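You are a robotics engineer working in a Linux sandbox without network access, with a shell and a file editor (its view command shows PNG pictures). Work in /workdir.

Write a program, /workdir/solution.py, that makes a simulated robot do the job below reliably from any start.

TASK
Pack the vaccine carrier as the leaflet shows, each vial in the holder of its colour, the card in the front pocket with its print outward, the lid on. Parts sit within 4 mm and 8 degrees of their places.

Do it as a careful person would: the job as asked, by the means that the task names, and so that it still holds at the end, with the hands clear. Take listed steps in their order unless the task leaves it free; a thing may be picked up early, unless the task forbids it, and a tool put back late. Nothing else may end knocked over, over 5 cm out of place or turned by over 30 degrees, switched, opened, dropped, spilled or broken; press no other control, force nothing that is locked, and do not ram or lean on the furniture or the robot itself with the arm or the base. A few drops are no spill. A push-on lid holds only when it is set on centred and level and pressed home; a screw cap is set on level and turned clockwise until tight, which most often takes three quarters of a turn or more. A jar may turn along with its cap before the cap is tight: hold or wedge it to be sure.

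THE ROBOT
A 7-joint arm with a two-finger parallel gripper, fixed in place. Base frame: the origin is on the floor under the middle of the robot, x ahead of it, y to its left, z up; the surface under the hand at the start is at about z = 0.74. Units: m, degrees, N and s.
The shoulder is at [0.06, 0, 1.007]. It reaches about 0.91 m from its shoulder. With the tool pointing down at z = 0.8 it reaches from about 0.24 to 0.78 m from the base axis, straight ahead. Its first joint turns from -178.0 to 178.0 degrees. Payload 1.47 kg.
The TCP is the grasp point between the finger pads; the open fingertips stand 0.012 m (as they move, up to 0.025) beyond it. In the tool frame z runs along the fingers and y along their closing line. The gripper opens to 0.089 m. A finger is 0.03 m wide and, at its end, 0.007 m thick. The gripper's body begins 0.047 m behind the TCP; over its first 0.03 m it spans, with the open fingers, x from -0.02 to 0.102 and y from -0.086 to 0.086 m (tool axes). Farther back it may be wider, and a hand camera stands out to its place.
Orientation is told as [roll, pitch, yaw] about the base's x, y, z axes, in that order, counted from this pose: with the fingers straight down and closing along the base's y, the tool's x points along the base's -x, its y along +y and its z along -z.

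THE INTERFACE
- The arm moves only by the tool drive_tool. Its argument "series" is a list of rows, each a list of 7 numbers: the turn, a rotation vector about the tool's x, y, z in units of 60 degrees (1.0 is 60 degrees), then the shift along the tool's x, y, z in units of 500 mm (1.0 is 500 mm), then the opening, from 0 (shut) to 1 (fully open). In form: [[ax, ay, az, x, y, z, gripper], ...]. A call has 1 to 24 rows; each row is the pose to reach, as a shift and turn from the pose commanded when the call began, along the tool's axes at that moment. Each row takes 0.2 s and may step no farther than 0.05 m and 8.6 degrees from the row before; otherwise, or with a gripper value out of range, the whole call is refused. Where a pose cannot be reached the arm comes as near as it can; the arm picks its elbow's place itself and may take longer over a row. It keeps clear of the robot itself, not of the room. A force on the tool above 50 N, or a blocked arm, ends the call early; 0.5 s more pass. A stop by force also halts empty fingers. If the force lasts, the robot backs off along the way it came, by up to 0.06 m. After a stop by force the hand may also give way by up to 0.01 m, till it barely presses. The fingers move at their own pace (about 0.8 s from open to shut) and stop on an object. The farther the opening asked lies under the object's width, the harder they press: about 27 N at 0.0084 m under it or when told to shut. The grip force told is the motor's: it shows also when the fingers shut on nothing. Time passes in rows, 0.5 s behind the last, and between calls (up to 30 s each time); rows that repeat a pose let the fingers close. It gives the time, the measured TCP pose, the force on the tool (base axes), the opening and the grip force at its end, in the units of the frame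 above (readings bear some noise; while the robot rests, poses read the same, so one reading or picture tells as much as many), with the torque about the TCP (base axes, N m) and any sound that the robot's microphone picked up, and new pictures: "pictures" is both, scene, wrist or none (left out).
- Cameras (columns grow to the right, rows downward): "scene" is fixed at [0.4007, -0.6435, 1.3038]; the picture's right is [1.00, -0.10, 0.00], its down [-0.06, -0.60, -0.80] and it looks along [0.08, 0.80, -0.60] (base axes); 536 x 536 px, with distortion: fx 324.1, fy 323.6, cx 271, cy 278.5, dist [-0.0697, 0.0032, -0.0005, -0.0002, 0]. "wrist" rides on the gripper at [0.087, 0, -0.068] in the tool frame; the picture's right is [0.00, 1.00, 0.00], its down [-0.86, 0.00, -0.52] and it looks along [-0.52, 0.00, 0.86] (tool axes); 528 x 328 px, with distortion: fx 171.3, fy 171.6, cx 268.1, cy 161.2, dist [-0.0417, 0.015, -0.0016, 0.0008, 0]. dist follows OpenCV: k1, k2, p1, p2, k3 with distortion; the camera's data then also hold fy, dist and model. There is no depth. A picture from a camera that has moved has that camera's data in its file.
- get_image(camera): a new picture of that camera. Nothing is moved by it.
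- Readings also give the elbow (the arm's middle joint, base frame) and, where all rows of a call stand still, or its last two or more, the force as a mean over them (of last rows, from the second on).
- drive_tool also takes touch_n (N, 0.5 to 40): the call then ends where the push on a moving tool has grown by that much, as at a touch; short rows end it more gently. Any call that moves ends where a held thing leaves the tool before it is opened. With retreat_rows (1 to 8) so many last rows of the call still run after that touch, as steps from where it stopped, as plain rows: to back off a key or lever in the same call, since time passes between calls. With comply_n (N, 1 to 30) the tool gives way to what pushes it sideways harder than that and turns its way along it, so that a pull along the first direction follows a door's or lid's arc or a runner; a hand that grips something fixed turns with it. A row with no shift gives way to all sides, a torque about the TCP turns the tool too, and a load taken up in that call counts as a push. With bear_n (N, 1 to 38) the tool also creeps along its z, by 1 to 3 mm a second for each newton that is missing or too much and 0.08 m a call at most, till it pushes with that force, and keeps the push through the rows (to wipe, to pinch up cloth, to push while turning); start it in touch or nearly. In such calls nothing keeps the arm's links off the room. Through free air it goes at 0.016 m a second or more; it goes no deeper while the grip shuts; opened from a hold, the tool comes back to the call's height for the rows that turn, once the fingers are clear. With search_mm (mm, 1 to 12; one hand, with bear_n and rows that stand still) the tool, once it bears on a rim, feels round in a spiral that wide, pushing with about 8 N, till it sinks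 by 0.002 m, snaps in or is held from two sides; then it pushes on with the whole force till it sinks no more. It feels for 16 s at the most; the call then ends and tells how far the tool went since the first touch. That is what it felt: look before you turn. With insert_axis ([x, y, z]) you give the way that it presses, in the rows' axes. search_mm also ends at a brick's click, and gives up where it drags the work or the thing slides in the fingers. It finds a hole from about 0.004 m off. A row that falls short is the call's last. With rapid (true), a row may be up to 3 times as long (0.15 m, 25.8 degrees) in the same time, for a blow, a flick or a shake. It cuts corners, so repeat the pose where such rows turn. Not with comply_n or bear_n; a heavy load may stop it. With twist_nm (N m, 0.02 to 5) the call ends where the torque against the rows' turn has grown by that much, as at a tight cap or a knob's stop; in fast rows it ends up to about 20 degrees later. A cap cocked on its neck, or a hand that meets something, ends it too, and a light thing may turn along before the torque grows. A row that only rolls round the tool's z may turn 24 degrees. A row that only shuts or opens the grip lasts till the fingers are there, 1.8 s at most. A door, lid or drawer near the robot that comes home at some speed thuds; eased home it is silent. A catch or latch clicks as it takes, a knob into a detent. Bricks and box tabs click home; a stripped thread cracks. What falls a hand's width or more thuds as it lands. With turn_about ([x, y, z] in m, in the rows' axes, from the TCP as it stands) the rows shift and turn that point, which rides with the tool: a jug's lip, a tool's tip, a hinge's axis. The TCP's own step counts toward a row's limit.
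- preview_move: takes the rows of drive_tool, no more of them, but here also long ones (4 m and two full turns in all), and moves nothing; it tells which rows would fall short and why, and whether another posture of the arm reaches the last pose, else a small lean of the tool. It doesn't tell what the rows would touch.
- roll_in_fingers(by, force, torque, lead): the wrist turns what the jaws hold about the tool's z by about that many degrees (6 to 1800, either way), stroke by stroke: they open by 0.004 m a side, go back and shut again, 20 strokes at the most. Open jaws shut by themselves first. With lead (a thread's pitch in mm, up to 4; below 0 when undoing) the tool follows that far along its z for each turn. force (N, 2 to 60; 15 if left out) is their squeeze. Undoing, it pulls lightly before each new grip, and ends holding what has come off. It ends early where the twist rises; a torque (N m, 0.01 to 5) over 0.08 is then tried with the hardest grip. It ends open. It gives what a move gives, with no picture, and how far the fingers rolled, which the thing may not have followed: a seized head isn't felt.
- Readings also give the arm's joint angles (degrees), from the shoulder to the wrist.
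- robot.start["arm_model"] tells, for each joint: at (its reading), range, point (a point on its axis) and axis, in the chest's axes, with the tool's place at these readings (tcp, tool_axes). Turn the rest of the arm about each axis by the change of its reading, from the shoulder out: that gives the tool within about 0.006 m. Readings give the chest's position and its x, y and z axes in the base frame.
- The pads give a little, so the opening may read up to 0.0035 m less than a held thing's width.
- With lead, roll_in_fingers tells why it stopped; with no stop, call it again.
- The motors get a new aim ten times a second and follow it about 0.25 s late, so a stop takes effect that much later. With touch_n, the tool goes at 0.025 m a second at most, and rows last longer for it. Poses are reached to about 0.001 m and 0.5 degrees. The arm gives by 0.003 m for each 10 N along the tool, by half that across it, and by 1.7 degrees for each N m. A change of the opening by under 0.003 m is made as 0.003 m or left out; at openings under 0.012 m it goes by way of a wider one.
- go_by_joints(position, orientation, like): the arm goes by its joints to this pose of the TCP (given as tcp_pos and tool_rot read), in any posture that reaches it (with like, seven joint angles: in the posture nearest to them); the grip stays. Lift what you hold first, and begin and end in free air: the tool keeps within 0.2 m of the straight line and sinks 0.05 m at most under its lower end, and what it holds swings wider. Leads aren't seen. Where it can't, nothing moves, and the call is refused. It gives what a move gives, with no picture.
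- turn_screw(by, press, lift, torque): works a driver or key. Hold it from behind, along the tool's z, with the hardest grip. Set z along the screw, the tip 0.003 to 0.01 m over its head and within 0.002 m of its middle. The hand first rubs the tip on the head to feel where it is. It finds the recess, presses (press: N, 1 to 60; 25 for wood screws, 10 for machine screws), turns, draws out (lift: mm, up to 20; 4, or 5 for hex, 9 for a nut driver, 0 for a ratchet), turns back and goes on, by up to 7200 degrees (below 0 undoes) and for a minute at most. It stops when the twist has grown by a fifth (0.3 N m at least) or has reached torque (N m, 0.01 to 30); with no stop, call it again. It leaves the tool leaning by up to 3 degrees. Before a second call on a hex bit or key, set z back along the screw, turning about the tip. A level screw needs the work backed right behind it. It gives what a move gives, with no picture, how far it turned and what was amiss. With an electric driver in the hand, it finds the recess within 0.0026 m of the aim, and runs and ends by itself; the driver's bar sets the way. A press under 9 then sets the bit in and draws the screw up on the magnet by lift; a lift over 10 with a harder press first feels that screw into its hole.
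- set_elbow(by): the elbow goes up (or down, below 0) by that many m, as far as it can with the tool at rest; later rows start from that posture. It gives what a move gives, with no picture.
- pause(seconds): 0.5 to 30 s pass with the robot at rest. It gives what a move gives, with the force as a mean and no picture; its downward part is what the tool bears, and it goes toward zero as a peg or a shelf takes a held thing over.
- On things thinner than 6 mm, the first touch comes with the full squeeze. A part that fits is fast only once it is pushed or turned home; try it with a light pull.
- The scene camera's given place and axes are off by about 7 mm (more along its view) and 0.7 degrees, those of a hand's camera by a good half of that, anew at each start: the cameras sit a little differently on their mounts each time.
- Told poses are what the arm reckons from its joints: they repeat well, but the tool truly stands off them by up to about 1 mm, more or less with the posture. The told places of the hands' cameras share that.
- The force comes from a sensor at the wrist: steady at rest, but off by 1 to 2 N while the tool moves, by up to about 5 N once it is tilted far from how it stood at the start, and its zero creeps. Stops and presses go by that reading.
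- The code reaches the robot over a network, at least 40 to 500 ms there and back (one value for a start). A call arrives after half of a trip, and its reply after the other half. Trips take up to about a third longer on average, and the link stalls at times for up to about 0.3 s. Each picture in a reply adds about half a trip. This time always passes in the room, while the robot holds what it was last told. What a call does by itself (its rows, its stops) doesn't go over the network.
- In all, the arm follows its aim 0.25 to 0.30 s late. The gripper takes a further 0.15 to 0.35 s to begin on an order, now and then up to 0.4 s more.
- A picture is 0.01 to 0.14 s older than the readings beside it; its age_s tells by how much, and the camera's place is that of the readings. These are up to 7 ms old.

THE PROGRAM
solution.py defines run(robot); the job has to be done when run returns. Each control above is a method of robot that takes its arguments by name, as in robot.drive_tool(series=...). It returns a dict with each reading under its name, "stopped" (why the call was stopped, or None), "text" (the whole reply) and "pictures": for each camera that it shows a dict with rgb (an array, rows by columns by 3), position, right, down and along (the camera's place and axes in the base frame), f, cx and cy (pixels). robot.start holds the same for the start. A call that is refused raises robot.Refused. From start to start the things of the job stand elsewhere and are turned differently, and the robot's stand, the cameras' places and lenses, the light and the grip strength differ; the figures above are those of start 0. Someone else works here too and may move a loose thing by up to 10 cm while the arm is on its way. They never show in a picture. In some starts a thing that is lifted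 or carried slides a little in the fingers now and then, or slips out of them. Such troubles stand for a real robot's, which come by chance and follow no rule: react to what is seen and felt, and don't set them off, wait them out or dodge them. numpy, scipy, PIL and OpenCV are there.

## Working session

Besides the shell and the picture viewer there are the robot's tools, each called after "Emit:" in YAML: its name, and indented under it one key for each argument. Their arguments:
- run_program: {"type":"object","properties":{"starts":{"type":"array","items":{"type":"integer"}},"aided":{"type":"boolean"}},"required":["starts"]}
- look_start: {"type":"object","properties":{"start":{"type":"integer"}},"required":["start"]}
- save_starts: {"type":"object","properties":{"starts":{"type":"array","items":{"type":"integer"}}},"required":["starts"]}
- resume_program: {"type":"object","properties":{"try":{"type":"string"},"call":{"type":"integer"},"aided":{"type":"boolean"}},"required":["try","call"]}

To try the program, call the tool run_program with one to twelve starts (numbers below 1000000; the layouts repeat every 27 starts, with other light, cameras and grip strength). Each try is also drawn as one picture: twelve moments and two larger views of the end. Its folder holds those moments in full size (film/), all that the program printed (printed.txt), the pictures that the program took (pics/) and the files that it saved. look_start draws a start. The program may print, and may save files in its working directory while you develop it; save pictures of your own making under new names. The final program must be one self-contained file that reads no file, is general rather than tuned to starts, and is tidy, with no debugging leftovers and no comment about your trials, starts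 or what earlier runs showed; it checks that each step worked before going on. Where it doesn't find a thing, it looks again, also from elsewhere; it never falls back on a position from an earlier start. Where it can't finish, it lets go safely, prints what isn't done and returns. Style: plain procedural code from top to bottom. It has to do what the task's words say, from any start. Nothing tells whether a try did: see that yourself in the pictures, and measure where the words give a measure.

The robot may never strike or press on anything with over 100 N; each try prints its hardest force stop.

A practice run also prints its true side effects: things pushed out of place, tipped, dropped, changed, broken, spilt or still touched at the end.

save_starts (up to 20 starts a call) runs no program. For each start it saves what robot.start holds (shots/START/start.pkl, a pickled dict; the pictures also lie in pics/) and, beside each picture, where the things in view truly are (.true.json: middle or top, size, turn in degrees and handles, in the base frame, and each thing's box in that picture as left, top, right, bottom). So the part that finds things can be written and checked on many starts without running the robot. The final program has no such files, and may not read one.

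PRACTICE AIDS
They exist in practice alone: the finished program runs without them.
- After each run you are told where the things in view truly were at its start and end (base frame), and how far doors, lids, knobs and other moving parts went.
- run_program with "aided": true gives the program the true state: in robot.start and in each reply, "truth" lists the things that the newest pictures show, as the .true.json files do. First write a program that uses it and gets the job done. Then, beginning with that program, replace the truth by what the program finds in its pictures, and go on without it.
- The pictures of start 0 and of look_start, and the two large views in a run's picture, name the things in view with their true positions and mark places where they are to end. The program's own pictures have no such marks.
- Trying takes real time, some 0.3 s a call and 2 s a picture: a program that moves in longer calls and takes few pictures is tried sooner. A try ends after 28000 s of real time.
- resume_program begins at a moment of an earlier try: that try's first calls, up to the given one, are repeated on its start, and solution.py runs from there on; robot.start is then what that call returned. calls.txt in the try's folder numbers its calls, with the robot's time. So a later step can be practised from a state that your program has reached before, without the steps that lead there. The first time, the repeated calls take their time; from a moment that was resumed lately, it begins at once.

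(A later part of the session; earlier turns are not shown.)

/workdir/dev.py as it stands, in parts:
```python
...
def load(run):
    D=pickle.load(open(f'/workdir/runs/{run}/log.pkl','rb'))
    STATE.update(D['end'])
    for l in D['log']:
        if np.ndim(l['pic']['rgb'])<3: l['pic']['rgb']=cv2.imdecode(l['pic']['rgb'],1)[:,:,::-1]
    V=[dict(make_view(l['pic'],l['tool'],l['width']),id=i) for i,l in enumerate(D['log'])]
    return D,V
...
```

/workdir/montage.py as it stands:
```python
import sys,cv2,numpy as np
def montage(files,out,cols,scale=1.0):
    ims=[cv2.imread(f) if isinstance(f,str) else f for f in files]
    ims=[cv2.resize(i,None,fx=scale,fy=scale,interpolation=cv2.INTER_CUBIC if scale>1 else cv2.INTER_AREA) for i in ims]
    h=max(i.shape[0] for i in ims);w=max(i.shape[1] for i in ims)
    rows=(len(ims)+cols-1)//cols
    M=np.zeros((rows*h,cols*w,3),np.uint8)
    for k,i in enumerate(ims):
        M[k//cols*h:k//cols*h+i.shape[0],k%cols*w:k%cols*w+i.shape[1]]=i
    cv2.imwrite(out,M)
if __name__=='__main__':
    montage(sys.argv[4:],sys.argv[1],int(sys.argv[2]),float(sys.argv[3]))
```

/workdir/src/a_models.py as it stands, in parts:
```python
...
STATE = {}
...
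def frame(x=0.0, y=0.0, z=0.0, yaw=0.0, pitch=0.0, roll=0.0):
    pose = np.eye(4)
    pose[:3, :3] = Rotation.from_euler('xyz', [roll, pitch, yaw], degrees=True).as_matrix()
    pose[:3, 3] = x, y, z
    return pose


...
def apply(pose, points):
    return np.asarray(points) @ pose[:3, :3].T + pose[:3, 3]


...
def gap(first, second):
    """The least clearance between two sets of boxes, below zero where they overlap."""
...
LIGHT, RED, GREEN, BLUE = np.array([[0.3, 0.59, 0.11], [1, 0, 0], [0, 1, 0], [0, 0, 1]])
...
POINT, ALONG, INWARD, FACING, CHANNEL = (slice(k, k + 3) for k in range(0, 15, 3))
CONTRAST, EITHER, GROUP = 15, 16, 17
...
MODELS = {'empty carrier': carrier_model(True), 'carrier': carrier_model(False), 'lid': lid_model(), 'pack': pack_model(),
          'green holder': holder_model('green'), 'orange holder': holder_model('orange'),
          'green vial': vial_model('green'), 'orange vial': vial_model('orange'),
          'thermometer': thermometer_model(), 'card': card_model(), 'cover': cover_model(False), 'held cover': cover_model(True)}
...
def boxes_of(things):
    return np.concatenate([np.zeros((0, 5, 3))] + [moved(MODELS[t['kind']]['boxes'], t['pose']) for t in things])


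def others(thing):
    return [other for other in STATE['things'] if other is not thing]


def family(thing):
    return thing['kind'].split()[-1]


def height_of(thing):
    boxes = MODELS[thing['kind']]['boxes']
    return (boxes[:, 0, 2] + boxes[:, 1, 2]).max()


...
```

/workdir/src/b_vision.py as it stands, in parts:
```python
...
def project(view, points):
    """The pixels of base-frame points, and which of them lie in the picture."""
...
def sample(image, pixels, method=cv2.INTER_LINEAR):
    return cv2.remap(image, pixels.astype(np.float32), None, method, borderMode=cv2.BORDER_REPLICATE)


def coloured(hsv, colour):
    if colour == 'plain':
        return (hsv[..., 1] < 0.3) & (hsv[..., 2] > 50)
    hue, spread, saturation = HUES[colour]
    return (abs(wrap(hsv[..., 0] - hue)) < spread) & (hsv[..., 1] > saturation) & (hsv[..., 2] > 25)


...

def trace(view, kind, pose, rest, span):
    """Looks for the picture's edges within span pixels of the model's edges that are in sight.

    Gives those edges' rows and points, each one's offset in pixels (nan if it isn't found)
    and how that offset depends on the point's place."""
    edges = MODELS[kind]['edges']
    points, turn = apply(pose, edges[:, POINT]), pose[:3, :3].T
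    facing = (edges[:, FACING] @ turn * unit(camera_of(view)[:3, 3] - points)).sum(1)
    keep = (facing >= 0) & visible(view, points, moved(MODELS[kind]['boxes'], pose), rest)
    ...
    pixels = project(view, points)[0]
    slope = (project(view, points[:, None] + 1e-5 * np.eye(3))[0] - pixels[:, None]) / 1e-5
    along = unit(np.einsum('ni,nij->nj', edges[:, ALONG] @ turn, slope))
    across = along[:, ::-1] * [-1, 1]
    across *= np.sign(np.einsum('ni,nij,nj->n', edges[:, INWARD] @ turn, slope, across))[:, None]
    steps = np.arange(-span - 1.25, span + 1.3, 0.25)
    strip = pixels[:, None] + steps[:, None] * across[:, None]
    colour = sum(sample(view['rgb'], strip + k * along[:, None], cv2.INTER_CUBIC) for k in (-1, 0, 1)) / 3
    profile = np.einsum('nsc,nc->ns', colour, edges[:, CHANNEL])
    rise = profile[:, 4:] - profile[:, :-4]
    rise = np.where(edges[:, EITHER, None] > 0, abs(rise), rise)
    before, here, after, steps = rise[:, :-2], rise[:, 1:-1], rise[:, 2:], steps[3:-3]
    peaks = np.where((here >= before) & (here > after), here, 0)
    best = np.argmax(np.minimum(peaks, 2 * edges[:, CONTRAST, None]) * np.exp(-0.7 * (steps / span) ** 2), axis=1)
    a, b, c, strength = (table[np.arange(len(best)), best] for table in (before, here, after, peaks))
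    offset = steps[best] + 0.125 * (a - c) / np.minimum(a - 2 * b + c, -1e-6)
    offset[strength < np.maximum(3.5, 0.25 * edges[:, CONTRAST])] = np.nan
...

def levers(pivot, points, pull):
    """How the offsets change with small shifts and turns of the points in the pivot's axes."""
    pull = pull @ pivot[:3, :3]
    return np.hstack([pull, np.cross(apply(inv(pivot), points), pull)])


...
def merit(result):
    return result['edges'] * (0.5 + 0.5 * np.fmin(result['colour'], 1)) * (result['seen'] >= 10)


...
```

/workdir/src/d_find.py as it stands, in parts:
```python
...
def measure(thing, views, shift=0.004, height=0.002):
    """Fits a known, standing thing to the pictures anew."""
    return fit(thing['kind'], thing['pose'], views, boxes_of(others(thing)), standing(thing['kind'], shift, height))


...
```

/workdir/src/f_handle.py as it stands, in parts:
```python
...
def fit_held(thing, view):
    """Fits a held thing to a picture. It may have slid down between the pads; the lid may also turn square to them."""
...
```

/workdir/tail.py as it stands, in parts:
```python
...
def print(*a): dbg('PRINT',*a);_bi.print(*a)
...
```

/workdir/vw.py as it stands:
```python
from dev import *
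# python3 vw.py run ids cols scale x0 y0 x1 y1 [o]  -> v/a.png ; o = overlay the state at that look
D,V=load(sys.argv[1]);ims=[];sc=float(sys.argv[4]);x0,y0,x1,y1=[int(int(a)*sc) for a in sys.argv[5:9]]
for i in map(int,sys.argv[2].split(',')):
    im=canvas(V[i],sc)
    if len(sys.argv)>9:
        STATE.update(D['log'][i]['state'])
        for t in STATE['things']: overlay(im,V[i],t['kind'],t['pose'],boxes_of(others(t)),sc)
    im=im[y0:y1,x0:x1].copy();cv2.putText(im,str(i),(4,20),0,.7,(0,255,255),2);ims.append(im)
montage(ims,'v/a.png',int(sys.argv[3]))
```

```bash
cd /workdir && python3 vw.py 039_start1019 86,87,88,94,100,104 3 1.6 90 0 460 260 o; awk '/PLAN card/{f=1} /PLAN lid/{f=0} f' runs/039_start1019/dbg.txt | cut -c1-170 | tail -16; ls runs/039_start1019; grep "LOWERED lid" runs/039_start1019/dbg.txt | head -14; python3 - <<'E'
from dev import *
D,V=load('039_start1019')
for i in (80,86,87,88,94,97,98,99,100,101,102,104,107,115,130):
    l=D['log'][i]
    print(i,[(t['name'],t['centre'],t['yaw'],t['tilt']) for t in (l['truth'] or []) if 'vaccine carrier' in t['name'] or 'lid' in t['name'] or 'card' in t['name']])
E
```

```text
LOOK 84 pick/watch call 426 [0.463, -0.236, 1.003, 89.4, 0.0, 0.2] q [-81, -2, 50, 113, 2, 69, 59]
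  fit refit card [84] (0.5640 -0.2676 0.7481 y-0.7 t0.0) e0.86 c1.00 n44 d [2.2, -1.2, 0.1] [0.0, 0.0, -0.1]
LOOK 85 pick call 430 [0.514, -0.267, 0.905, 89.4, -0.4, 0.0] q [-72, 20, 46, 109, -16, 58, 72]
  fit pick card [85] (0.5644 -0.2680 0.7474 y-0.9 t0.0) e0.91 c1.00 n44 d [0.4, -0.4, -0.7] [0.0, 0.0, -0.2]
  fit refit card [84, 85] (0.5649 -0.2671 0.7462 y-0.7 t0.0) e0.89 c1.00 n88 d [0.9, 0.5, -1.9] [0.0, 0.0, -0.0]
  drive 432 {'touch_n': 4} t 816.7 stop  err 0.0004 [0.5647, -0.2674, 0.8685] F [0.1, -0.1, 0.3] w 0.0195 
PICKED card 0.0017 23.8 [-0.2, 0.1, 0.4]
LOOK 86 put/line_up call 437 [0.546, 0.16, 1.024, 87.2, 0.1, -1.2] q [-39, 12, 63, 101, -11, 73, 119]
  fit track_carrier carrier [86] (0.6777 0.1541 0.7406 y-2.2 t0.0) e0.94 c1.00 n117 d [0.8, -1.7, -0.0] [0.0, 0.0, -0.1]
  drive 440 {'touch_n': 3.5} t 835.4 stop  err 0.0003 [0.547, 0.1589, 0.9587] F [0.8, -0.3, 0.8] w 0.0017 
  drive 441 {'touch_n': 3.5} t 838.1 stop stopped in row 10: the force on the tool changed by as much  err 0.0063 [0.5468, 0.1583, 0.9321] F [1.9, -0.3, -2.0] w 0.0017 
LOWERED card True (0, 0) depth 16.3 [1.9, -0.3, -2.0] (-0.1288 -0.0006 0.0693 y0.3 t1.0)
LOOK 87 seated/watch call 446 [0.462, 0.115, 0.991, 303.8, 10.4, -0.1] q [-73, 56, 110, 118, -41, 86, -73]
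  fit track_carrier carrier [87] (0.6760 0.1539 0.7405 y-2.2 t0.0) e1.00 c1.00 n103 d [-1.7, -0.3, -0.0] [0.0, 0.0, 0.1]
  fit seated card [87] (0.5495 0.1593 0.7942 y-2.6 t0.7) e0.94 c1.00 n36 d [1.9, 0.7, 0.7] [-0.4, -0.6, -0.4]
SEATED card True 
calls.txt
dbg.txt
film
film.png
log.pkl
pics
printed.txt
solution.py
LOWERED lid True (0, 0) depth 4.9 [0.2, 0.1, -0.9] (0.0004 -0.0004 0.1434 y0.2 t0.3)
LOWERED lid False (0, 0) depth 9.1 [0.6, -0.3, -0.7] (0.0008 0.0009 0.1476 y-0.2 t0.4)
LOWERED lid False (0, 0) depth 8.6 [0.4, -0.6, -0.7] (0.0009 0.0011 0.1471 y0.1 t0.3)
LOWERED lid False (0.0015, 0) depth 7.7 [1.4, -0.1, -2.0] (0.0021 0.0001 0.1462 y-0.1 t0.6)
LOWERED lid False (-0.0015, 0) depth 8.5 [2.8, -1.3, -1.6] (-0.0007 -0.0015 0.1470 y0.1 t0.3)
LOWERED lid False (0, 0.0015) depth 8.5 [-0.3, 0.5, -0.6] (0.0006 0.0023 0.1470 y0.3 t0.7)
LOWERED lid False (0, -0.0015) depth 6.6 [3.2, -0.7, -1.6] (0.0005 -0.0028 0.1451 y0.0 t0.6)
LOWERED lid False (0, 0) depth 10.0 [0.4, 0.1, -1.7] (-0.0005 0.0004 0.1485 y0.2 t0.1)
LOWERED lid False (0, 0) depth 10.1 [0.2, 0.0, -2.2] (0.0002 0.0005 0.1486 y0.2 t0.1)
LOWERED lid False (0.0015, 0) depth 6.4 [-0.1, -0.5, -1.0] (0.0014 0.0001 0.1449 y0.0 t0.3)
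LOWERED lid False (-0.0015, 0) depth 9.4 [0.7, -0.2, -1.5] (-0.0009 0.0006 0.1479 y0.3 t0.4)
LOWERED lid False (0, 0.0015) depth 9.0 [0.1, 0.0, -1.8] (-0.0001 0.0021 0.1475 y0.1 t0.5)
LOWERED lid False (0, -0.0015) depth 7.5 [2.3, -1.5, -1.3] (0.0004 -0.0023 0.1460 y0.2 t0.3)
LOWERED lid False (0, 0) depth 8.8 [0.4, -0.1, -2.4] (0.0004 -0.0008 0.1473 y0.1 t0.2)
80 [('vaccine carrier', [0.674, 0.156, 0.814], -92.0, 0)]
86 [('vaccine carrier', [0.674, 0.156, 0.814], -92.0, 0)]
87 [('vaccine carrier', [0.674, 0.156, 0.814], -92.0, 0)]
88 [('vaccine carrier', [0.674, 0.156, 0.814], -92.0, 0)]
94 [('vaccine carrier', [0.674, 0.156, 0.814], -92.0, 0)]
97 [('vaccine carrier', [0.677, 0.152, 0.814], -91.0, 0)]
98 [('vaccine carrier', [0.677, 0.152, 0.814], -91.0, 0)]
99 [('vaccine carrier', [0.677, 0.152, 0.814], -91.0, 0)]
100 [('vaccine carrier', [0.677, 0.152, 0.814], -91.0, 0)]
101 [('vaccine carrier', [0.677, 0.152, 0.814], -91.0, 0)]
102 [('vaccine carrier', [0.677, 0.152, 0.814], -91.0, 0)]
104 [('vaccine carrier', [0.677, 0.152, 0.814], -91.0, 0)]
107 [('vaccine carrier', [0.677, 0.152, 0.814], -91.0, 0)]
115 [('vaccine carrier', [0.677, 0.152, 0.814], -91.0, 0)]
130 [('vaccine carrier', [0.677, 0.152, 0.814], -91.0, 0)]
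```

View /workdir/v/a.png

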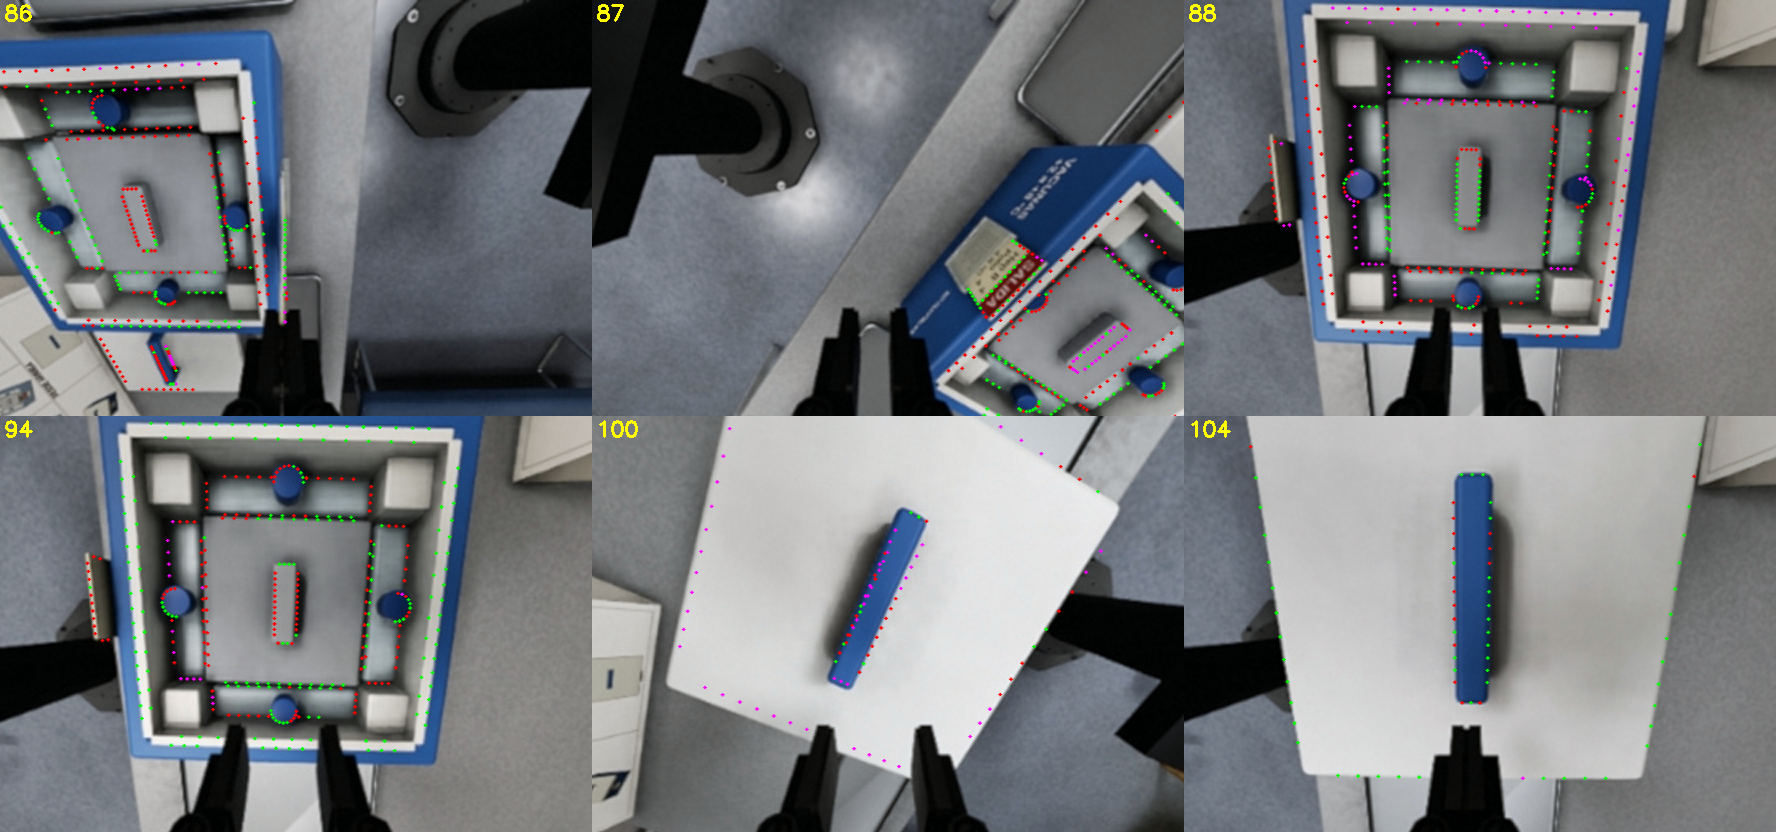

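```bash
cd /workdir && sed -n 470,486p runs/039_start1019/calls.txt | cut -c1-150; cat > t34.py <<'E'
from dev import *
S=pickle.load(open('shots/1019/start.pkl','rb'));A=S['arm_model'];print({k:np.round(v,3).tolist() for k,v in A.items() if k in('at','point','tcp')})
def fk(q):
    P=np.array(A['point']+[A['tcp']],float);X=np.array(A['axis'],float)
    for i in range(7):
        R=Rotation.from_rotvec(X[i]*np.radians(q[i]-A['at'][i])).as_matrix()
        P[i+1:]=(P[i+1:]-P[i])@R.T+P[i];X[i+1:]=X[i+1:]@R.T
    return P+S['chest position'],X
for q in [19,46,21,90,41,-8,-119],[38,66,0,59,35,2,-98],[37.2,77.6,-4,42.5,31.6,8.3,-93.3],[28,63,2,53,27,35,-84]:
    P,X=fk(q);print(np.round(P[3:],3).tolist(),np.round(X[5],2))
E
python3 t34.py
```

```text
470 899.0 s drive_tool
471 899.1 s get_image
472 902.8 s drive_tool
473 905.1 s drive_tool
474 905.3 s get_image
475 906.6 s drive_tool
476 908.8 s drive_tool
477 911.0 s drive_tool
478 913.5 s drive_tool
479 913.6 s get_image
480 914.9 s drive_tool
481 917.7 s drive_tool
482 919.5 s drive_tool
483 925.0 s drive_tool
484 926.2 s drive_tool
485 929.6 s drive_tool
486 929.8 s get_image
{'at': [69.75, -33.68, -32.31, 116.62, -17.06, 92.61, -138.83], 'point': [[0.06, 0.0, 0.0], [0.06, 0.0, 0.0], [0.004, -0.152, 0.244], [0.043, -0.128, 0.268], [0.313, 0.078, 0.358], [0.313, 0.078, 0.358], [0.37, 0.128, 0.261]], 'tcp': [0.37, 0.129, 0.111]}
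[[0.285, 0.097, 1.175], [0.508, 0.304, 0.999], [0.508, 0.304, 0.999], [0.628, 0.32, 0.973], [0.719, 0.394, 0.881]] [0.04 0.76 0.65]
[[0.288, 0.178, 1.078], [0.544, 0.378, 0.945], [0.544, 0.378, 0.945], [0.661, 0.416, 0.937], [0.754, 0.493, 0.847]] [-0.25  0.85  0.47]
[[0.299, 0.177, 1.019], [0.573, 0.37, 0.914], [0.573, 0.37, 0.914], [0.688, 0.414, 0.908], [0.781, 0.489, 0.817]] [-0.31  0.86  0.39]
[[0.311, 0.135, 1.093], [0.609, 0.303, 1.013], [0.609, 0.303, 1.013], [0.709, 0.356, 0.964], [0.755, 0.431, 0.843]] [-0.25  0.86  0.44]
```

```bash
cd /workdir && for f in runs/0{1[5-9],2,3}*/dbg.txt; do n=$(grep -c "^SEATED" $f); if grep -q "SEATED green holder\|PLAN green holder" $f; then echo -n "$(echo $f | cut -d/ -f2 | sed s/_start/:/) "; grep "^PRINT Setback" $f | grep -v "cover slipped" | sed 's/PRINT Setback: //; s/the //; s/ is not where it was./ MOVED/; s/ is no longer where it was./ GONE/; s/ slipped out of the fingers./ SLIP/; s/ from where it stood to its place.//; s/ does not go into its place./ NOGO/; s/ is not seen in its place./ UNSEEN/' | uniq -c | awk '{$1=($1>1?$1"x":"");printf "%s;",$0}' | cut -c1-170; echo; fi; done 2>/dev/null | grep -v "^$" | awk 'NF>1{print} NF==1{n++} END{print n,"clean"}'
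```

```text
016:10 3x lid NOGO; lid GONE;3x lid MOVED;
016:21  pack SLIP;2x lid NOGO;
016:5  lid MOVED;
016:8  pack NOGO; card SLIP; lid SLIP;
016:9  arm was stopped on its way.; cover MOVED;4x no cover is to be seen.; there is no room to grip cover.;
017:10  pack SLIP;2x no cover is to be seen.; arm fell short of its goal.; no cover is to be seen.; arm fell short of its goal.; no cover is to be seen.;
017:11  thermometer NOGO; pack SLIP;3x cover is not between the fingers as it should be.; cover MOVED;2x cover is not between the fingers as it should be.;
017:13  orange holder SLIP;2x cover is not between the fingers as it should be.;4x there is no room to grip cover.;
017:14 6x cover is not between the fingers as it should be.;
017:21  cover is not between the fingers as it should be.;5x no cover is to be seen.;
017:9 2x cover is not between the fingers as it should be.;4x no cover is to be seen.;
021:13  pack SLIP;
021:15  cover MOVED;
021:21  pack SLIP; pack NOGO; pack MOVED;
022:18  cover MOVED;
022:19  orange vial MOVED; card MOVED;
022:20  pack SLIP;2x lid cannot be reached: the fingers met something.; lid SLIP; lid MOVED;3x lid cannot be reached: the fingers met something.;
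022:21  cover is not between the fingers as it should be.; lid SLIP;
022:22  pack SLIP;
022:23  thermometer cannot be reached: the fingers met something.; pack SLIP; pack NOGO; pack MOVED; pack NOGO;
022:25  cover MOVED;
024:108  lid SLIP;
024:134 7x there is no room to grip pack.;
028:134  pack cannot be reached: the fingers met something.;2x pack SLIP; cover MOVED;
028:35  cover MOVED;
028:39  green holder is not between the fingers as it should be.;
028:41  green holder SLIP;
033:67  lid SLIP;
033:72  lid MOVED;
033:73  cover UNSEEN;
039:1005  green vial MOVED; row 11 steps farther than a row can; nothing moved.; green vial MOVED; row 11 steps farther than a row can; nothing moved.;
039:1016  green holder cannot be reached: the fingers met something.;6x no single grasp takes green holder;
039:1019  lid MOVED; lid UNSEEN;5x lid NOGO;
039:1022  thermometer NOGO;4x pack MOVED;
039:1024  green holder MOVED;6x no single grasp takes green holder;
039:1028  cover MOVED; lid SLIP;
039:1031  orange holder SLIP; green holder SLIP;6x no green holder is to be seen.;
039:61  card SLIP;
28 clean
```

```bash
cd /workdir && for r in 1016 1024; do grep "green holder\|PRINT" runs/039_start$r/dbg.txt | cut -c1-150 | head -9; done;  python3 vw.py 039_start1024 8,14,15,17 2 1.5 0 0 528 328
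```

```text
  search green holder [7, 6] 
  search green holder [9, 8] (0.4826 0.4834 0.7433 y177.9 t0.0) e1.00 c0.95 n132
PLAN green holder effort 6.2 [0.483, 0.481, 0.782, 267.922, 5.0, 0.0] [0.57, 0.093, 0.824, 272.238, 4.993, -3.011]
  fit refit green holder [14] (0.4827 0.4830 0.7436 y177.9 t0.0) e1.00 c1.00 n80 d [-0.0, 0.4, 0.3] [0.0, 0.0, 0.0]
  fit pick green holder [15] (0.4828 0.4827 0.7445 y177.9 t0.0) e0.93 c1.00 n76 d [-0.1, 0.3, 0.9] [0.0, 0.0, -0.0]
  fit refit green holder [14, 15] (0.4827 0.4830 0.7449 y177.9 t0.0) e0.96 c1.00 n156 d [-0.0, 0.0, 1.3] [0.0, 0.0, -0.0]
PRINT Setback: the green holder cannot be reached: the fingers met something.
  search green holder [16, 17, 18] (0.4649 0.4589 0.7441 y177.5 t0.0) e1.00 c1.00 n227
PLAN green holder NONE
  search green holder [7, 6] 
  search green holder [9, 8] (0.4813 0.6108 0.7442 y1.7 t0.0) e1.00 c1.00 n132
PLAN green holder effort 6.0 [0.482, 0.605, 0.785, 271.709, 15.0, 0.0] [0.584, 0.187, 0.826, 273.607, 14.979, -3.106]
  fit refit green holder [14] (0.4816 0.6103 0.7434 y1.8 t0.0) e0.96 c1.00 n80 d [0.2, -0.5, -0.8] [0.0, 0.0, 0.1]
  fit pick green holder [15] (0.4797 0.6091 0.7432 y4.0 t0.0) e0.09 c0.18 n80 d [-1.9, -1.2, -0.2] [0.0, 0.0, 2.3]
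PRINT Setback: the green holder is not where it was.
  search green holder [16, 17, 18] (0.4646 0.5850 0.7438 y2.0 t0.0) e1.00 c1.00 n215
PLAN green holder NONE
PLAN green holder NONE
```

View /workdir/v/a.png

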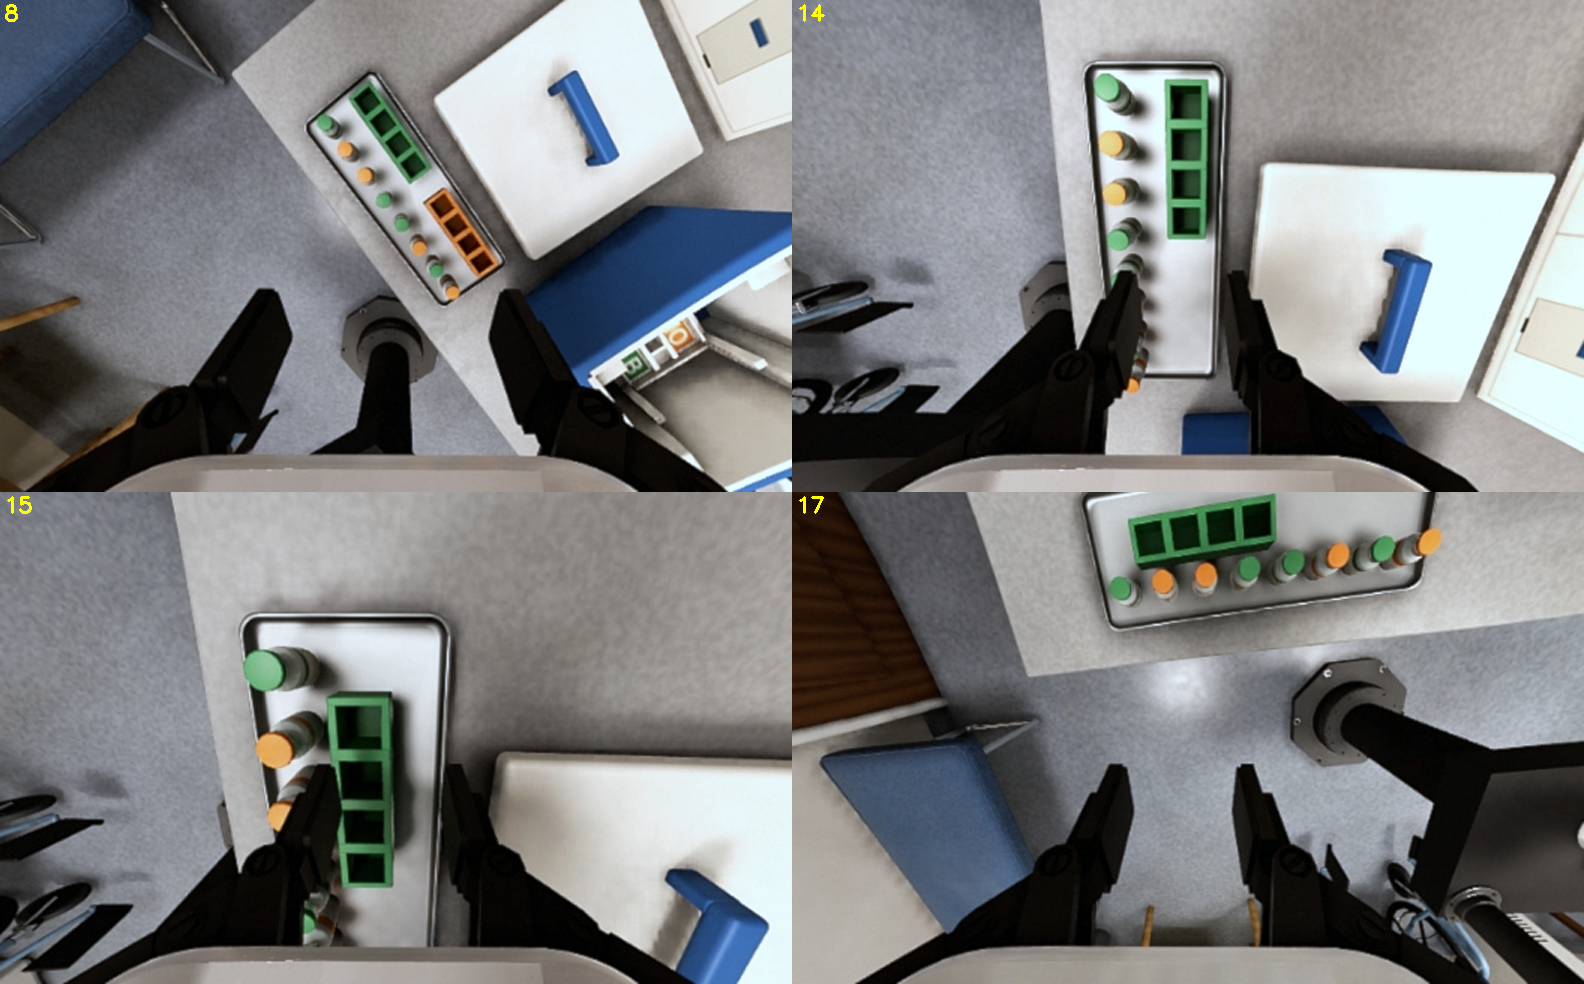

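```bash
cd /workdir && awk '/PLAN thermometer/{f=1} /PLAN pack/{f=0} f' runs/039_start1022/dbg.txt | grep -v "track_carrier\|drive" | cut -c1-150 | head -24; grep -B3 "pack is not" runs/039_start1022/dbg.txt | grep "fit\|PRINT" | cut -c1-130;  grep "LOWERED thermo" runs/0{28,33,39}*/dbg.txt | grep False | cut -c1-140
```

```text
PLAN thermometer effort 5.8 [0.556, -0.244, 0.802, 107.401, 10.0, 0.0] [0.708, 0.096, 0.842, 274.109, 10.0, -0.0]
LOOK 59 pick/watch call 285 [0.541, -0.196, 0.931, 107.3, 9.5, -0.1] q [-56, 10, 38, 116, -17, 53, 64]
  fit refit thermometer [59] (0.5569 -0.2480 0.7430 y17.6 t0.0) e0.96 c1.00 n50 d [-0.5, -0.0, -0.1] [0.0, 0.0, 0.2]
LOOK 60 pick call 290 [0.556, -0.244, 0.837, 107.3, 10.1, 0.2] q [-54, 24, 32, 113, -31, 43, 70]
  fit pick thermometer [60] (0.5567 -0.2478 0.7426 y17.5 t0.0) e0.87 c1.00 n47 d [-0.2, 0.3, -0.4] [0.0, 0.0, -0.1]
  fit refit thermometer [59, 60] (0.5568 -0.2481 0.7430 y17.4 t0.0) e0.93 c1.00 n97 d [-0.1, -0.0, -0.1] [0.0, 0.0, -0.2]
PICKED thermometer 0.018 23.9 [0.9, -0.1, -0.7]
LOOK 61 put/line_up call 298 [0.707, 0.097, 0.959, 274.3, 10.1, 0.4] q [-26, 51, 58, 63, -32, 82, -72]
  TRUTH thermometer carrier thermometer tool-frame diff [-0.8, -0.2, 5.5] tilt 0 w 0.018
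  fit fit_held thermometer [61] (0.7072 0.1013 0.8946 y-176.2 t0.4) e0.59 c0.00 n32 d [0.1, -0.4, -6.0] [-0.3, -0.1, -0.4]
LOWERED thermometer False (0, 0) depth 7.4 [0.4, 0.1, 0.4] (0.0000 -0.0007 0.0514 y179.9 t0.4)
LOOK 62 put/line_up call 308 [0.708, 0.096, 0.96, 273.9, 10.1, 0.2] q [-25, 51, 57, 62, -31, 82, -72]
  TRUTH thermometer carrier thermometer tool-frame diff [-0.7, -0.0, 5.2] tilt 0 w 0.018
  fit fit_held thermometer [62] (0.7082 0.1010 0.8953 y-175.9 t0.2) e0.59 c0.00 n32 d [-0.1, -0.3, -6.0] [-0.2, 0.0, 0.2]
LOWERED thermometer False (0, 0) depth 7.1 [0.6, 0.1, 0.5] (0.0000 0.0001 0.0511 y-179.8 t0.2)
LOOK 63 put/line_up call 318 [0.707, 0.096, 0.96, 273.6, 9.9, -0.2] q [-24, 51, 56, 62, -30, 82, -72]
  TRUTH thermometer carrier thermometer tool-frame diff [-1.2, 0.4, 5.9] tilt 1 w 0.018
  fit fit_held thermometer [63] (0.7065 0.1004 0.8949 y-176.8 t0.4) e0.53 c0.00 n32 d [-0.1, -0.4, -6.1] [-0.4, -0.0, -0.4]
LOWERED thermometer False (0.0015, 0) depth 7.3 [-0.3, -0.1, 0.1] (0.0015 0.0004 0.0513 y180.0 t0.1)
LOOK 64 put/line_up call 328 [0.708, 0.096, 0.96, 274.1, 10.4, 0.3] q [-25, 50, 55, 63, -29, 81, -73]
  TRUTH thermometer carrier thermometer tool-frame diff [-1.0, 0.2, 6.0] tilt 0 w 0.018
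  fit fit_held thermometer [64] (0.7079 0.1016 0.8951 y-176.0 t0.7) e0.50 c0.00 n32 d [-0.1, -0.6, -6.0] [-0.4, -0.0, -0.1]
LOWERED thermometer False (-0.0015, 0) depth 7.0 [0.7, 0.2, 0.2] (-0.0015 0.0000 0.0510 y-180.0 t0.2)
LOOK 65 put/line_up call 338 [0.708, 0.096, 0.96, 274.1, 10.4, 0.3] q [-24, 50, 54, 63, -29, 81, -73]
  fit refit pack [79] (0.6964 -0.1353 0.7431 y-0.5 t0.0) e0.91 c1.00 n53 d [-0.1, -0.0, 0.1] [0.0, 0.0, -0.3]
  fit pick pack [80] (0.6965 -0.1351 0.7440 y-0.4 t0.0) e0.63 c0.00 n46 d [0.1, 0.2, 0.9] [0.0, 0.0, 0.1]
PRINT Setback: the pack is not where it was.
  fit refit pack [84] (0.6964 -0.1353 0.7426 y179.3 t0.0) e0.91 c1.00 n53 d [0.2, -0.0, 0.9] [0.0, 0.0, -0.4]
  fit pick pack [85] (0.6962 -0.1351 0.7437 y179.8 t0.0) e0.61 c0.00 n46 d [0.3, -0.3, 1.2] [0.0, 0.0, 0.4]
PRINT Setback: the pack is not where it was.
  fit refit pack [89] (0.6965 -0.1349 0.7424 y179.4 t0.0) e0.89 c1.00 n53 d [0.1, -0.2, 0.3] [0.0, 0.0, -0.3]
  fit pick pack [90] (0.6963 -0.1349 0.7437 y179.7 t0.0) e0.61 c0.00 n46 d [0.2, 0.0, 1.3] [0.0, 0.0, 0.3]
PRINT Setback: the pack is not where it was.
  fit refit pack [94] (0.6965 -0.1354 0.7429 y179.7 t0.0) e0.89 c1.00 n53 d [-0.0, 0.1, 0.8] [0.0, 0.0, 0.1]
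  fit pick pack [95] (0.6963 -0.1349 0.7438 y179.8 t0.0) e0.61 c0.11 n46 d [0.2, -0.4, 0.9] [0.0, 0.0, 0.1]
PRINT Setback: the pack is not where it was.
runs/039_start1022/dbg.txt:LOWERED thermometer False (0, 0) depth 7.4 [0.4, 0.1, 0.4] (0.0000 -0.0007 0.0514 y179.9 t0.4)
runs/039_start1022/dbg.txt:LOWERED thermometer False (0, 0) depth 7.1 [0.6, 0.1, 0.5] (0.0000 0.0001 0.0511 y-179.8 t0.2)
runs/039_start1022/dbg.txt:LOWERED thermometer False (0.0015, 0) depth 7.3 [-0.3, -0.1, 0.1] (0.0015 0.0004 0.0513 y180.0 t0.1)
runs/039_start1022/dbg.txt:LOWERED thermometer False (-0.0015, 0) depth 7.0 [0.7, 0.2, 0.2] (-0.0015 0.0000 0.0510 y-180.0 t0.2)
runs/039_start1022/dbg.txt:LOWERED thermometer False (0, 0.0015) depth 18.1 [0.8, -0.1, 0.4] (0.0004 0.0025 0.0621 y179.9 t0.1)
runs/039_start1022/dbg.txt:LOWERED thermometer False (0, -0.0015) depth 17.6 [0.4, 0.0, 0.5] (-0.0000 -0.0016 0.0616 y179.9 t0.2)
```

```bash
cd /workdir && python3 vw.py 039_start1022 60,61,80,95 4 2.5 180 80 360 260 o; python3 - <<'E'
from dev import *
D,V=load('039_start1022')
for i,k in (61,'thermometer'),(80,'pack'):
    STATE.update(D['log'][i]['state'])
    t=min([t for t in STATE['things'] if t['kind']==k],key=lambda t:norm(t['pose'][:2,3]-V[i]['tool'][:2,3]))
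    p=project(V[i],apply(t['pose'],MODELS[k]['spots']))[0]
    print(k,np.round(sample(V[i]['hsv'],p[None])[0][:9:2],2).tolist(),np.round(sample(V[i]['rgb'],p[None])[0][:9:2]).tolist())
E
```

```text
thermometer [[48.08000183105469, 0.5400000214576721, 121.76000213623047], [52.560001373291016, 0.4099999964237213, 121.8499984741211], [51.06999969482422, 0.47999998927116394, 127.88999938964844], [76.13999938964844, 0.17000000178813934, 89.77999877929688], [66.20999908447266, 0.3199999928474426, 59.0099983215332]] [[122.0, 109.0, 58.0], [122.0, 115.0, 72.0], [127.0, 118.0, 68.0], [86.0, 90.0, 74.0], [57.0, 60.0, 42.0]]
pack [[231.1199951171875, 0.8899999856948853, 20.969999313354492], [222.11000061035156, 0.8799999952316284, 21.709999084472656], [229.5800018310547, 0.8399999737739563, 22.389999389648438], [227.7899932861328, 0.9200000166893005, 19.110000610351562], [229.72000122070312, 0.8899999856948853, 21.809999465942383]] [[1.0, 4.0, 19.0], [3.0, 9.0, 22.0], [4.0, 7.0, 23.0], [1.0, 5.0, 18.0], [3.0, 6.0, 22.0]]
```

View /workdir/v/a.png

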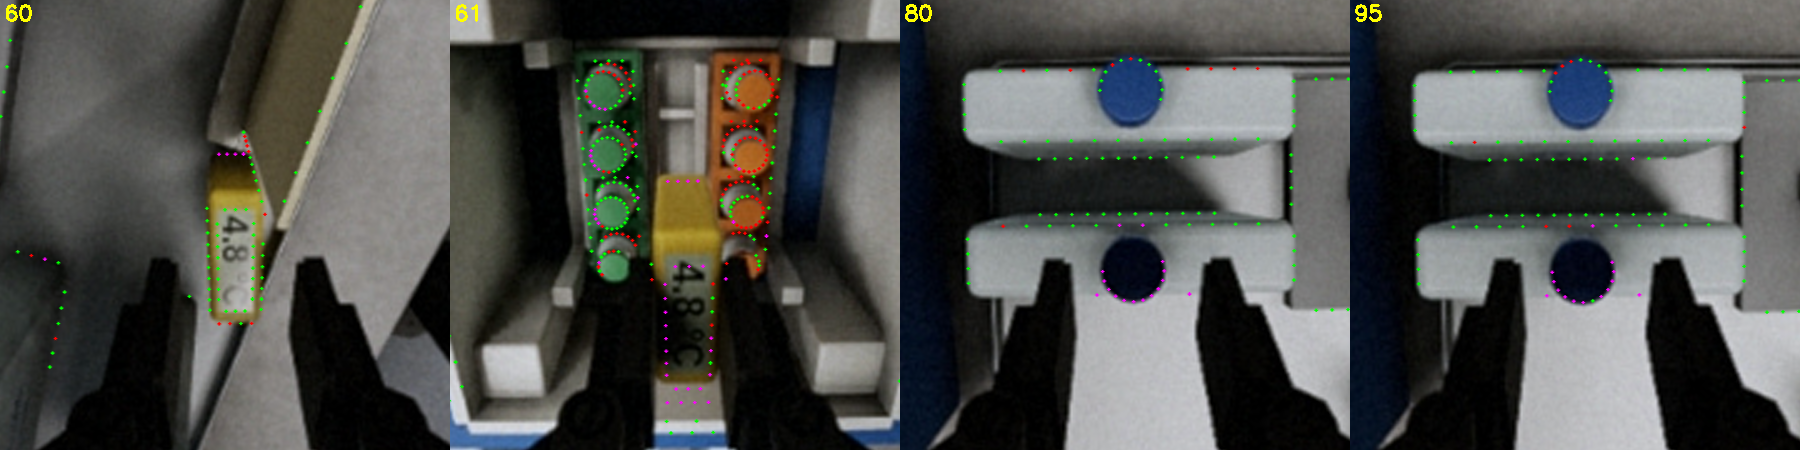

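```bash
cd /workdir && cp -r src src_bak_039 && cat > reg.py <<'E'
# regression of the close view before picking and of the held fit, over logged runs
from dev import *
import collections
rng=np.random.default_rng(0);R=collections.defaultdict(list)
WORD={'pack':'pack','vial':'capped','holder':'holder','thermometer':'thermo','lid':'lid'}
def true(l,t,pose):
    c=apply(pose,[0,0,height_of(t)/2]);T=[q for q in l['truth'] or [] if WORD.get(family(t),'??') in q['name']]
    if not T: return np.full(3,np.nan)
    d=min((np.array(q['centre'])-c for q in T),key=norm)
    return d@l['tool'][:3,:3]*1000 if norm(d)<.02 else np.full(3,np.nan)
for run in [p.split('/')[1] for a in sys.argv[1:] for p in sorted(glob.glob(f'runs/{a}_*/log.pkl'))]:
    D,V=load(run)
    for i,l in enumerate(D['log']):
        STATE.update(l['state'])
        if l['who']=='pick':
            t=min([t for t in STATE['things'] if not t['packed'] and t.get('grip')],key=lambda t:norm(t['pose'][:2,3]-l['tool'][:2,3]))
            r=measure(t,[V[i]]);r2=measure(t,V[i-1:i+1]);a=rng.uniform(0,6.3);d=rng.uniform(.03,.06)
            keep=t['pose'];t['pose']=frame(d*np.cos(a),d*np.sin(a))@keep;g=measure(t,[V[i]]);free=gap(boxes_of([t]),boxes_of(others(t)))>0;t['pose']=keep
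            R['close',family(t)].append((merit(r),f'{run[1:3]}:{run[9:]}:{i}',*true(l,t,r2['pose'])))
            if free: R['ghost',family(t)].append((-merit(g),f'{run[1:3]}:{run[9:]}:{i}',0,0,0))
        if l['who']=='put/line_up' and family(STATE['held']) in('holder','thermometer'):
            t=STATE['held'];STATE['tool']=l['tool'];STATE['reply']={'width':l['width']};r=fit_held(t,V[i])
            R['held',family(t)].append((merit(r),f'{run[1:3]}:{run[9:]}:{i}',*true(l,t,r['pose'])))
for k in sorted(R):
    v=sorted(R[k]);e=np.array([x[2:] for x in v],float)
    print(k,len(v),'med %.2f'%v[len(v)//2][0],' '.join('%.2f(%s)'%x[:2] for x in v[:5]),*(['rms',np.sqrt(np.nanmean(e**2,0)).round(2),'max',np.nanmax(abs(e),0).round(1)] if k[0]!='ghost' and np.isfinite(e).any() else []))
E
time python3 reg.py 028 033 039
```

```text
('close', 'card') 29 med 0.89 0.70(39:1005:97) 0.77(28:41:90) 0.80(28:44:86) 0.80(33:63:83) 0.80(33:70:83)
('close', 'cover') 38 med 0.83 0.00(28:35:79) 0.32(28:134:90) 0.42(39:1028:81) 0.67(33:70:79) 0.74(39:1004:79)
('close', 'holder') 67 med 0.95 0.08(39:1024:15) 0.76(39:1019:15) 0.83(39:61:15) 0.84(33:70:15) 0.86(33:63:15) rms [0.48 0.44 0.49] max [1.  1.1 1.5]
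('close', 'lid') 38 med 0.92 0.00(39:1019:90) 0.10(33:72:89) 0.81(39:1019:106) 0.82(28:35:93) 0.82(39:61:90) rms [0.82 0.4  0.56] max [1.8 0.6 1.2]
('close', 'pack') 122 med 0.80 0.30(39:1022:90) 0.32(39:1022:80) 0.34(39:1022:85) 0.35(39:1022:100) 0.37(39:1022:95) rms [0.44 0.46 0.75] max [1.3 1.4 2.1]
('close', 'thermometer') 30 med 0.87 0.55(39:1004:59) 0.60(33:73:59) 0.62(28:32:59) 0.66(33:56:59) 0.66(39:1028:60) rms [0.44 0.38 0.75] max [1.  0.9 1.6]
('close', 'vial') 234 med 0.81 0.32(39:1005:61) 0.34(39:1005:54) 0.34(39:1005:68) 0.38(33:70:44) 0.44(39:1004:54) rms [0.55 0.46 0.88] max [1.6 1.5 3.3]
('ghost', 'card') 29 med -0.14 -0.38(33:72:84) -0.36(39:61:84) -0.32(28:134:114) -0.31(33:63:83) -0.30(28:41:90)
('ghost', 'cover') 37 med -0.20 -0.60(39:1028:81) -0.37(28:134:95) -0.35(28:33:84) -0.32(28:134:90) -0.31(28:30:83)
('ghost', 'holder') 38 med -0.08 -0.23(28:44:16) -0.20(33:73:11) -0.19(33:72:11) -0.18(39:1058:11) -0.17(28:33:11)
('ghost', 'lid') 28 med -0.03 -0.44(33:69:90) -0.42(28:134:119) -0.33(39:1005:102) -0.20(28:41:95) -0.14(39:1004:89)
('ghost', 'pack') 68 med -0.10 -0.46(33:72:64) -0.44(28:30:64) -0.35(28:134:63) -0.33(39:1004:67) -0.27(39:1005:85)
('ghost', 'thermometer') 20 med -0.00 -0.11(39:1028:60) -0.10(28:41:65) -0.07(39:1004:59) -0.07(39:1019:59) -0.04(28:30:60)
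('ghost', 'vial') 197 med -0.06 -0.53(39:1022:50) -0.43(33:64:19) -0.40(28:134:19) -0.40(39:1022:45) -0.40(39:1058:49)
('held', 'holder') 69 med 0.95 0.73(39:1005:16) 0.80(28:41:22) 0.80(33:70:16) 0.83(39:1019:16) 0.83(33:64:16) rms [0.49 0.43 0.54] max [1.1 1.2 1.2]
('held', 'thermometer') 40 med 0.60 0.30(28:33:60) 0.31(39:1004:60) 0.33(33:72:61) 0.33(39:1022:61) 0.33(39:1022:62) rms [0.81 0.43 0.97] max [2.1 1.5 2.9]
real	1m1.092s
user	1m47.254s
sys	0m1.111s
```

```bash
cd /workdir && python3 - <<'E'
import re
p='src/b_vision.py';s=open(p).read()
old=s[s.index("    profile = np.einsum('nsc,nc->ns', colour, edges[:, CHANNEL])"):s.index("def levers")]
new='''    profile, contrast = np.einsum('nsc,nc->ns', colour, edges[:, CHANNEL]), edges[:, CONTRAST]
    rise = profile[:, 4:] - profile[:, :-4]
    offset = steepest(np.where(edges[:, EITHER, None] > 0, abs(rise), rise), steps[2:-2], contrast, span)
    # In deep shade a tint hardly shows; its edge is then taken where the light falls as the colour gets purer.
    purity, light = profile / (colour.max(2) + 10), colour @ LIGHT
    fall = (light[:, :-4] - light[:, 4:]) * (purity[:, 4:] - purity[:, :-4] > 0.04)
    tinted = abs(edges[:, CHANNEL].sum(1)) < 0.01
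    offset = np.where(tinted & np.isnan(offset), steepest(fall, steps[2:-2], contrast, span), offset)
    return edges, points, offset, np.einsum('nij,nj->ni', slope, across)


'''
s=s.replace(old,new)
s=s.replace('''def trace(view''','''def steepest(rise, steps, contrast, span):
    """The step at which each row of rises peaks, rather near the middle than far out (nan: too faint)."""
    before, here, after, steps = rise[:, :-2], rise[:, 1:-1], rise[:, 2:], steps[1:-1]
    peaks = np.where((here >= before) & (here > after), here, 0)
    best = np.argmax(np.minimum(peaks, 2 * contrast[:, None]) * np.exp(-0.7 * (steps / span) ** 2), axis=1)
    a, b, c, strength = (table[np.arange(len(best)), best] for table in (before, here, after, peaks))
    offset = steps[best] + 0.125 * (a - c) / np.minimum(a - 2 * b + c, -1e-6)
    return np.where(strength < np.maximum(3.5, 0.25 * contrast), np.nan, offset)


def trace(view''')
s=s.replace("(hsv[..., 1] > saturation) & (hsv[..., 2] > 25)","(hsv[..., 1] > saturation) & (hsv[..., 1] * hsv[..., 2] > 9)")
open(p,'w').write(s)
E
time python3 reg.py 028 033 039
```

```text
('close', 'card') 29 med 0.89 0.73(39:1005:97) 0.77(28:41:90) 0.80(28:44:86) 0.80(33:63:83) 0.80(33:70:83)
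('close', 'cover') 38 med 0.83 0.00(28:35:79) 0.32(28:134:90) 0.42(39:1028:81) 0.67(33:70:79) 0.74(39:1004:79)
('close', 'holder') 67 med 0.96 0.09(39:1024:15) 0.84(39:1019:15) 0.86(39:73:15) 0.88(39:61:15) 0.89(28:41:11) rms [0.48 0.44 0.49] max [1.  1.1 1.5]
('close', 'lid') 38 med 0.92 0.00(39:1019:90) 0.10(33:72:89) 0.81(39:1019:106) 0.83(33:54:89) 0.85(28:32:89) rms [0.82 0.41 0.55] max [1.8 0.7 1.2]
('close', 'pack') 122 med 0.81 0.53(28:44:70) 0.57(39:61:71) 0.60(28:35:67) 0.65(39:61:67) 0.65(33:54:68) rms [0.44 0.46 0.74] max [1.3 1.4 2.1]
('close', 'thermometer') 30 med 0.90 0.55(39:1004:59) 0.60(28:32:59) 0.62(33:73:59) 0.70(39:73:60) 0.72(28:35:59) rms [0.44 0.37 0.75] max [1.  0.9 1.6]
('close', 'vial') 234 med 0.85 0.66(39:1005:54) 0.66(39:1005:68) 0.66(39:1004:54) 0.68(39:1005:61) 0.70(28:32:49) rms [0.55 0.45 0.82] max [1.6 1.5 2.3]
('ghost', 'card') 29 med -0.15 -0.38(33:72:84) -0.33(39:61:84) -0.32(28:134:114) -0.31(33:63:83) -0.30(28:41:90)
('ghost', 'cover') 37 med -0.20 -0.60(39:1028:81) -0.37(28:134:95) -0.35(28:33:84) -0.32(28:134:90) -0.31(28:30:83)
('ghost', 'holder') 38 med -0.09 -0.25(28:44:16) -0.24(28:33:11) -0.20(33:73:11) -0.19(33:72:11) -0.18(39:1058:11)
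('ghost', 'lid') 28 med -0.04 -0.44(33:69:90) -0.33(39:1005:102) -0.23(28:134:119) -0.20(28:41:95) -0.14(39:1004:89)
('ghost', 'pack') 68 med -0.10 -0.46(33:72:64) -0.44(28:30:64) -0.35(28:134:63) -0.33(39:1004:67) -0.27(39:1005:85)
('ghost', 'thermometer') 20 med -0.00 -0.11(39:1028:60) -0.10(28:41:65) -0.07(39:1004:59) -0.07(39:1019:59) -0.06(28:30:60)
('ghost', 'vial') 197 med -0.06 -0.53(39:1022:50) -0.47(33:72:45) -0.43(33:64:19) -0.40(28:134:19) -0.40(39:1022:45)
('held', 'holder') 69 med 0.95 0.79(39:1005:16) 0.80(28:41:22) 0.80(33:70:16) 0.87(39:1019:16) 0.87(33:65:16) rms [0.49 0.43 0.55] max [1.1 1.2 1.2]
('held', 'thermometer') 40 med 0.62 0.30(28:33:60) 0.33(33:72:61) 0.33(39:1022:61) 0.33(39:1022:63) 0.33(39:1022:64) rms [0.82 0.43 0.99] max [2.1 1.5 2.9]
real	1m3.308s
user	1m50.375s
sys	0m1.115s
```

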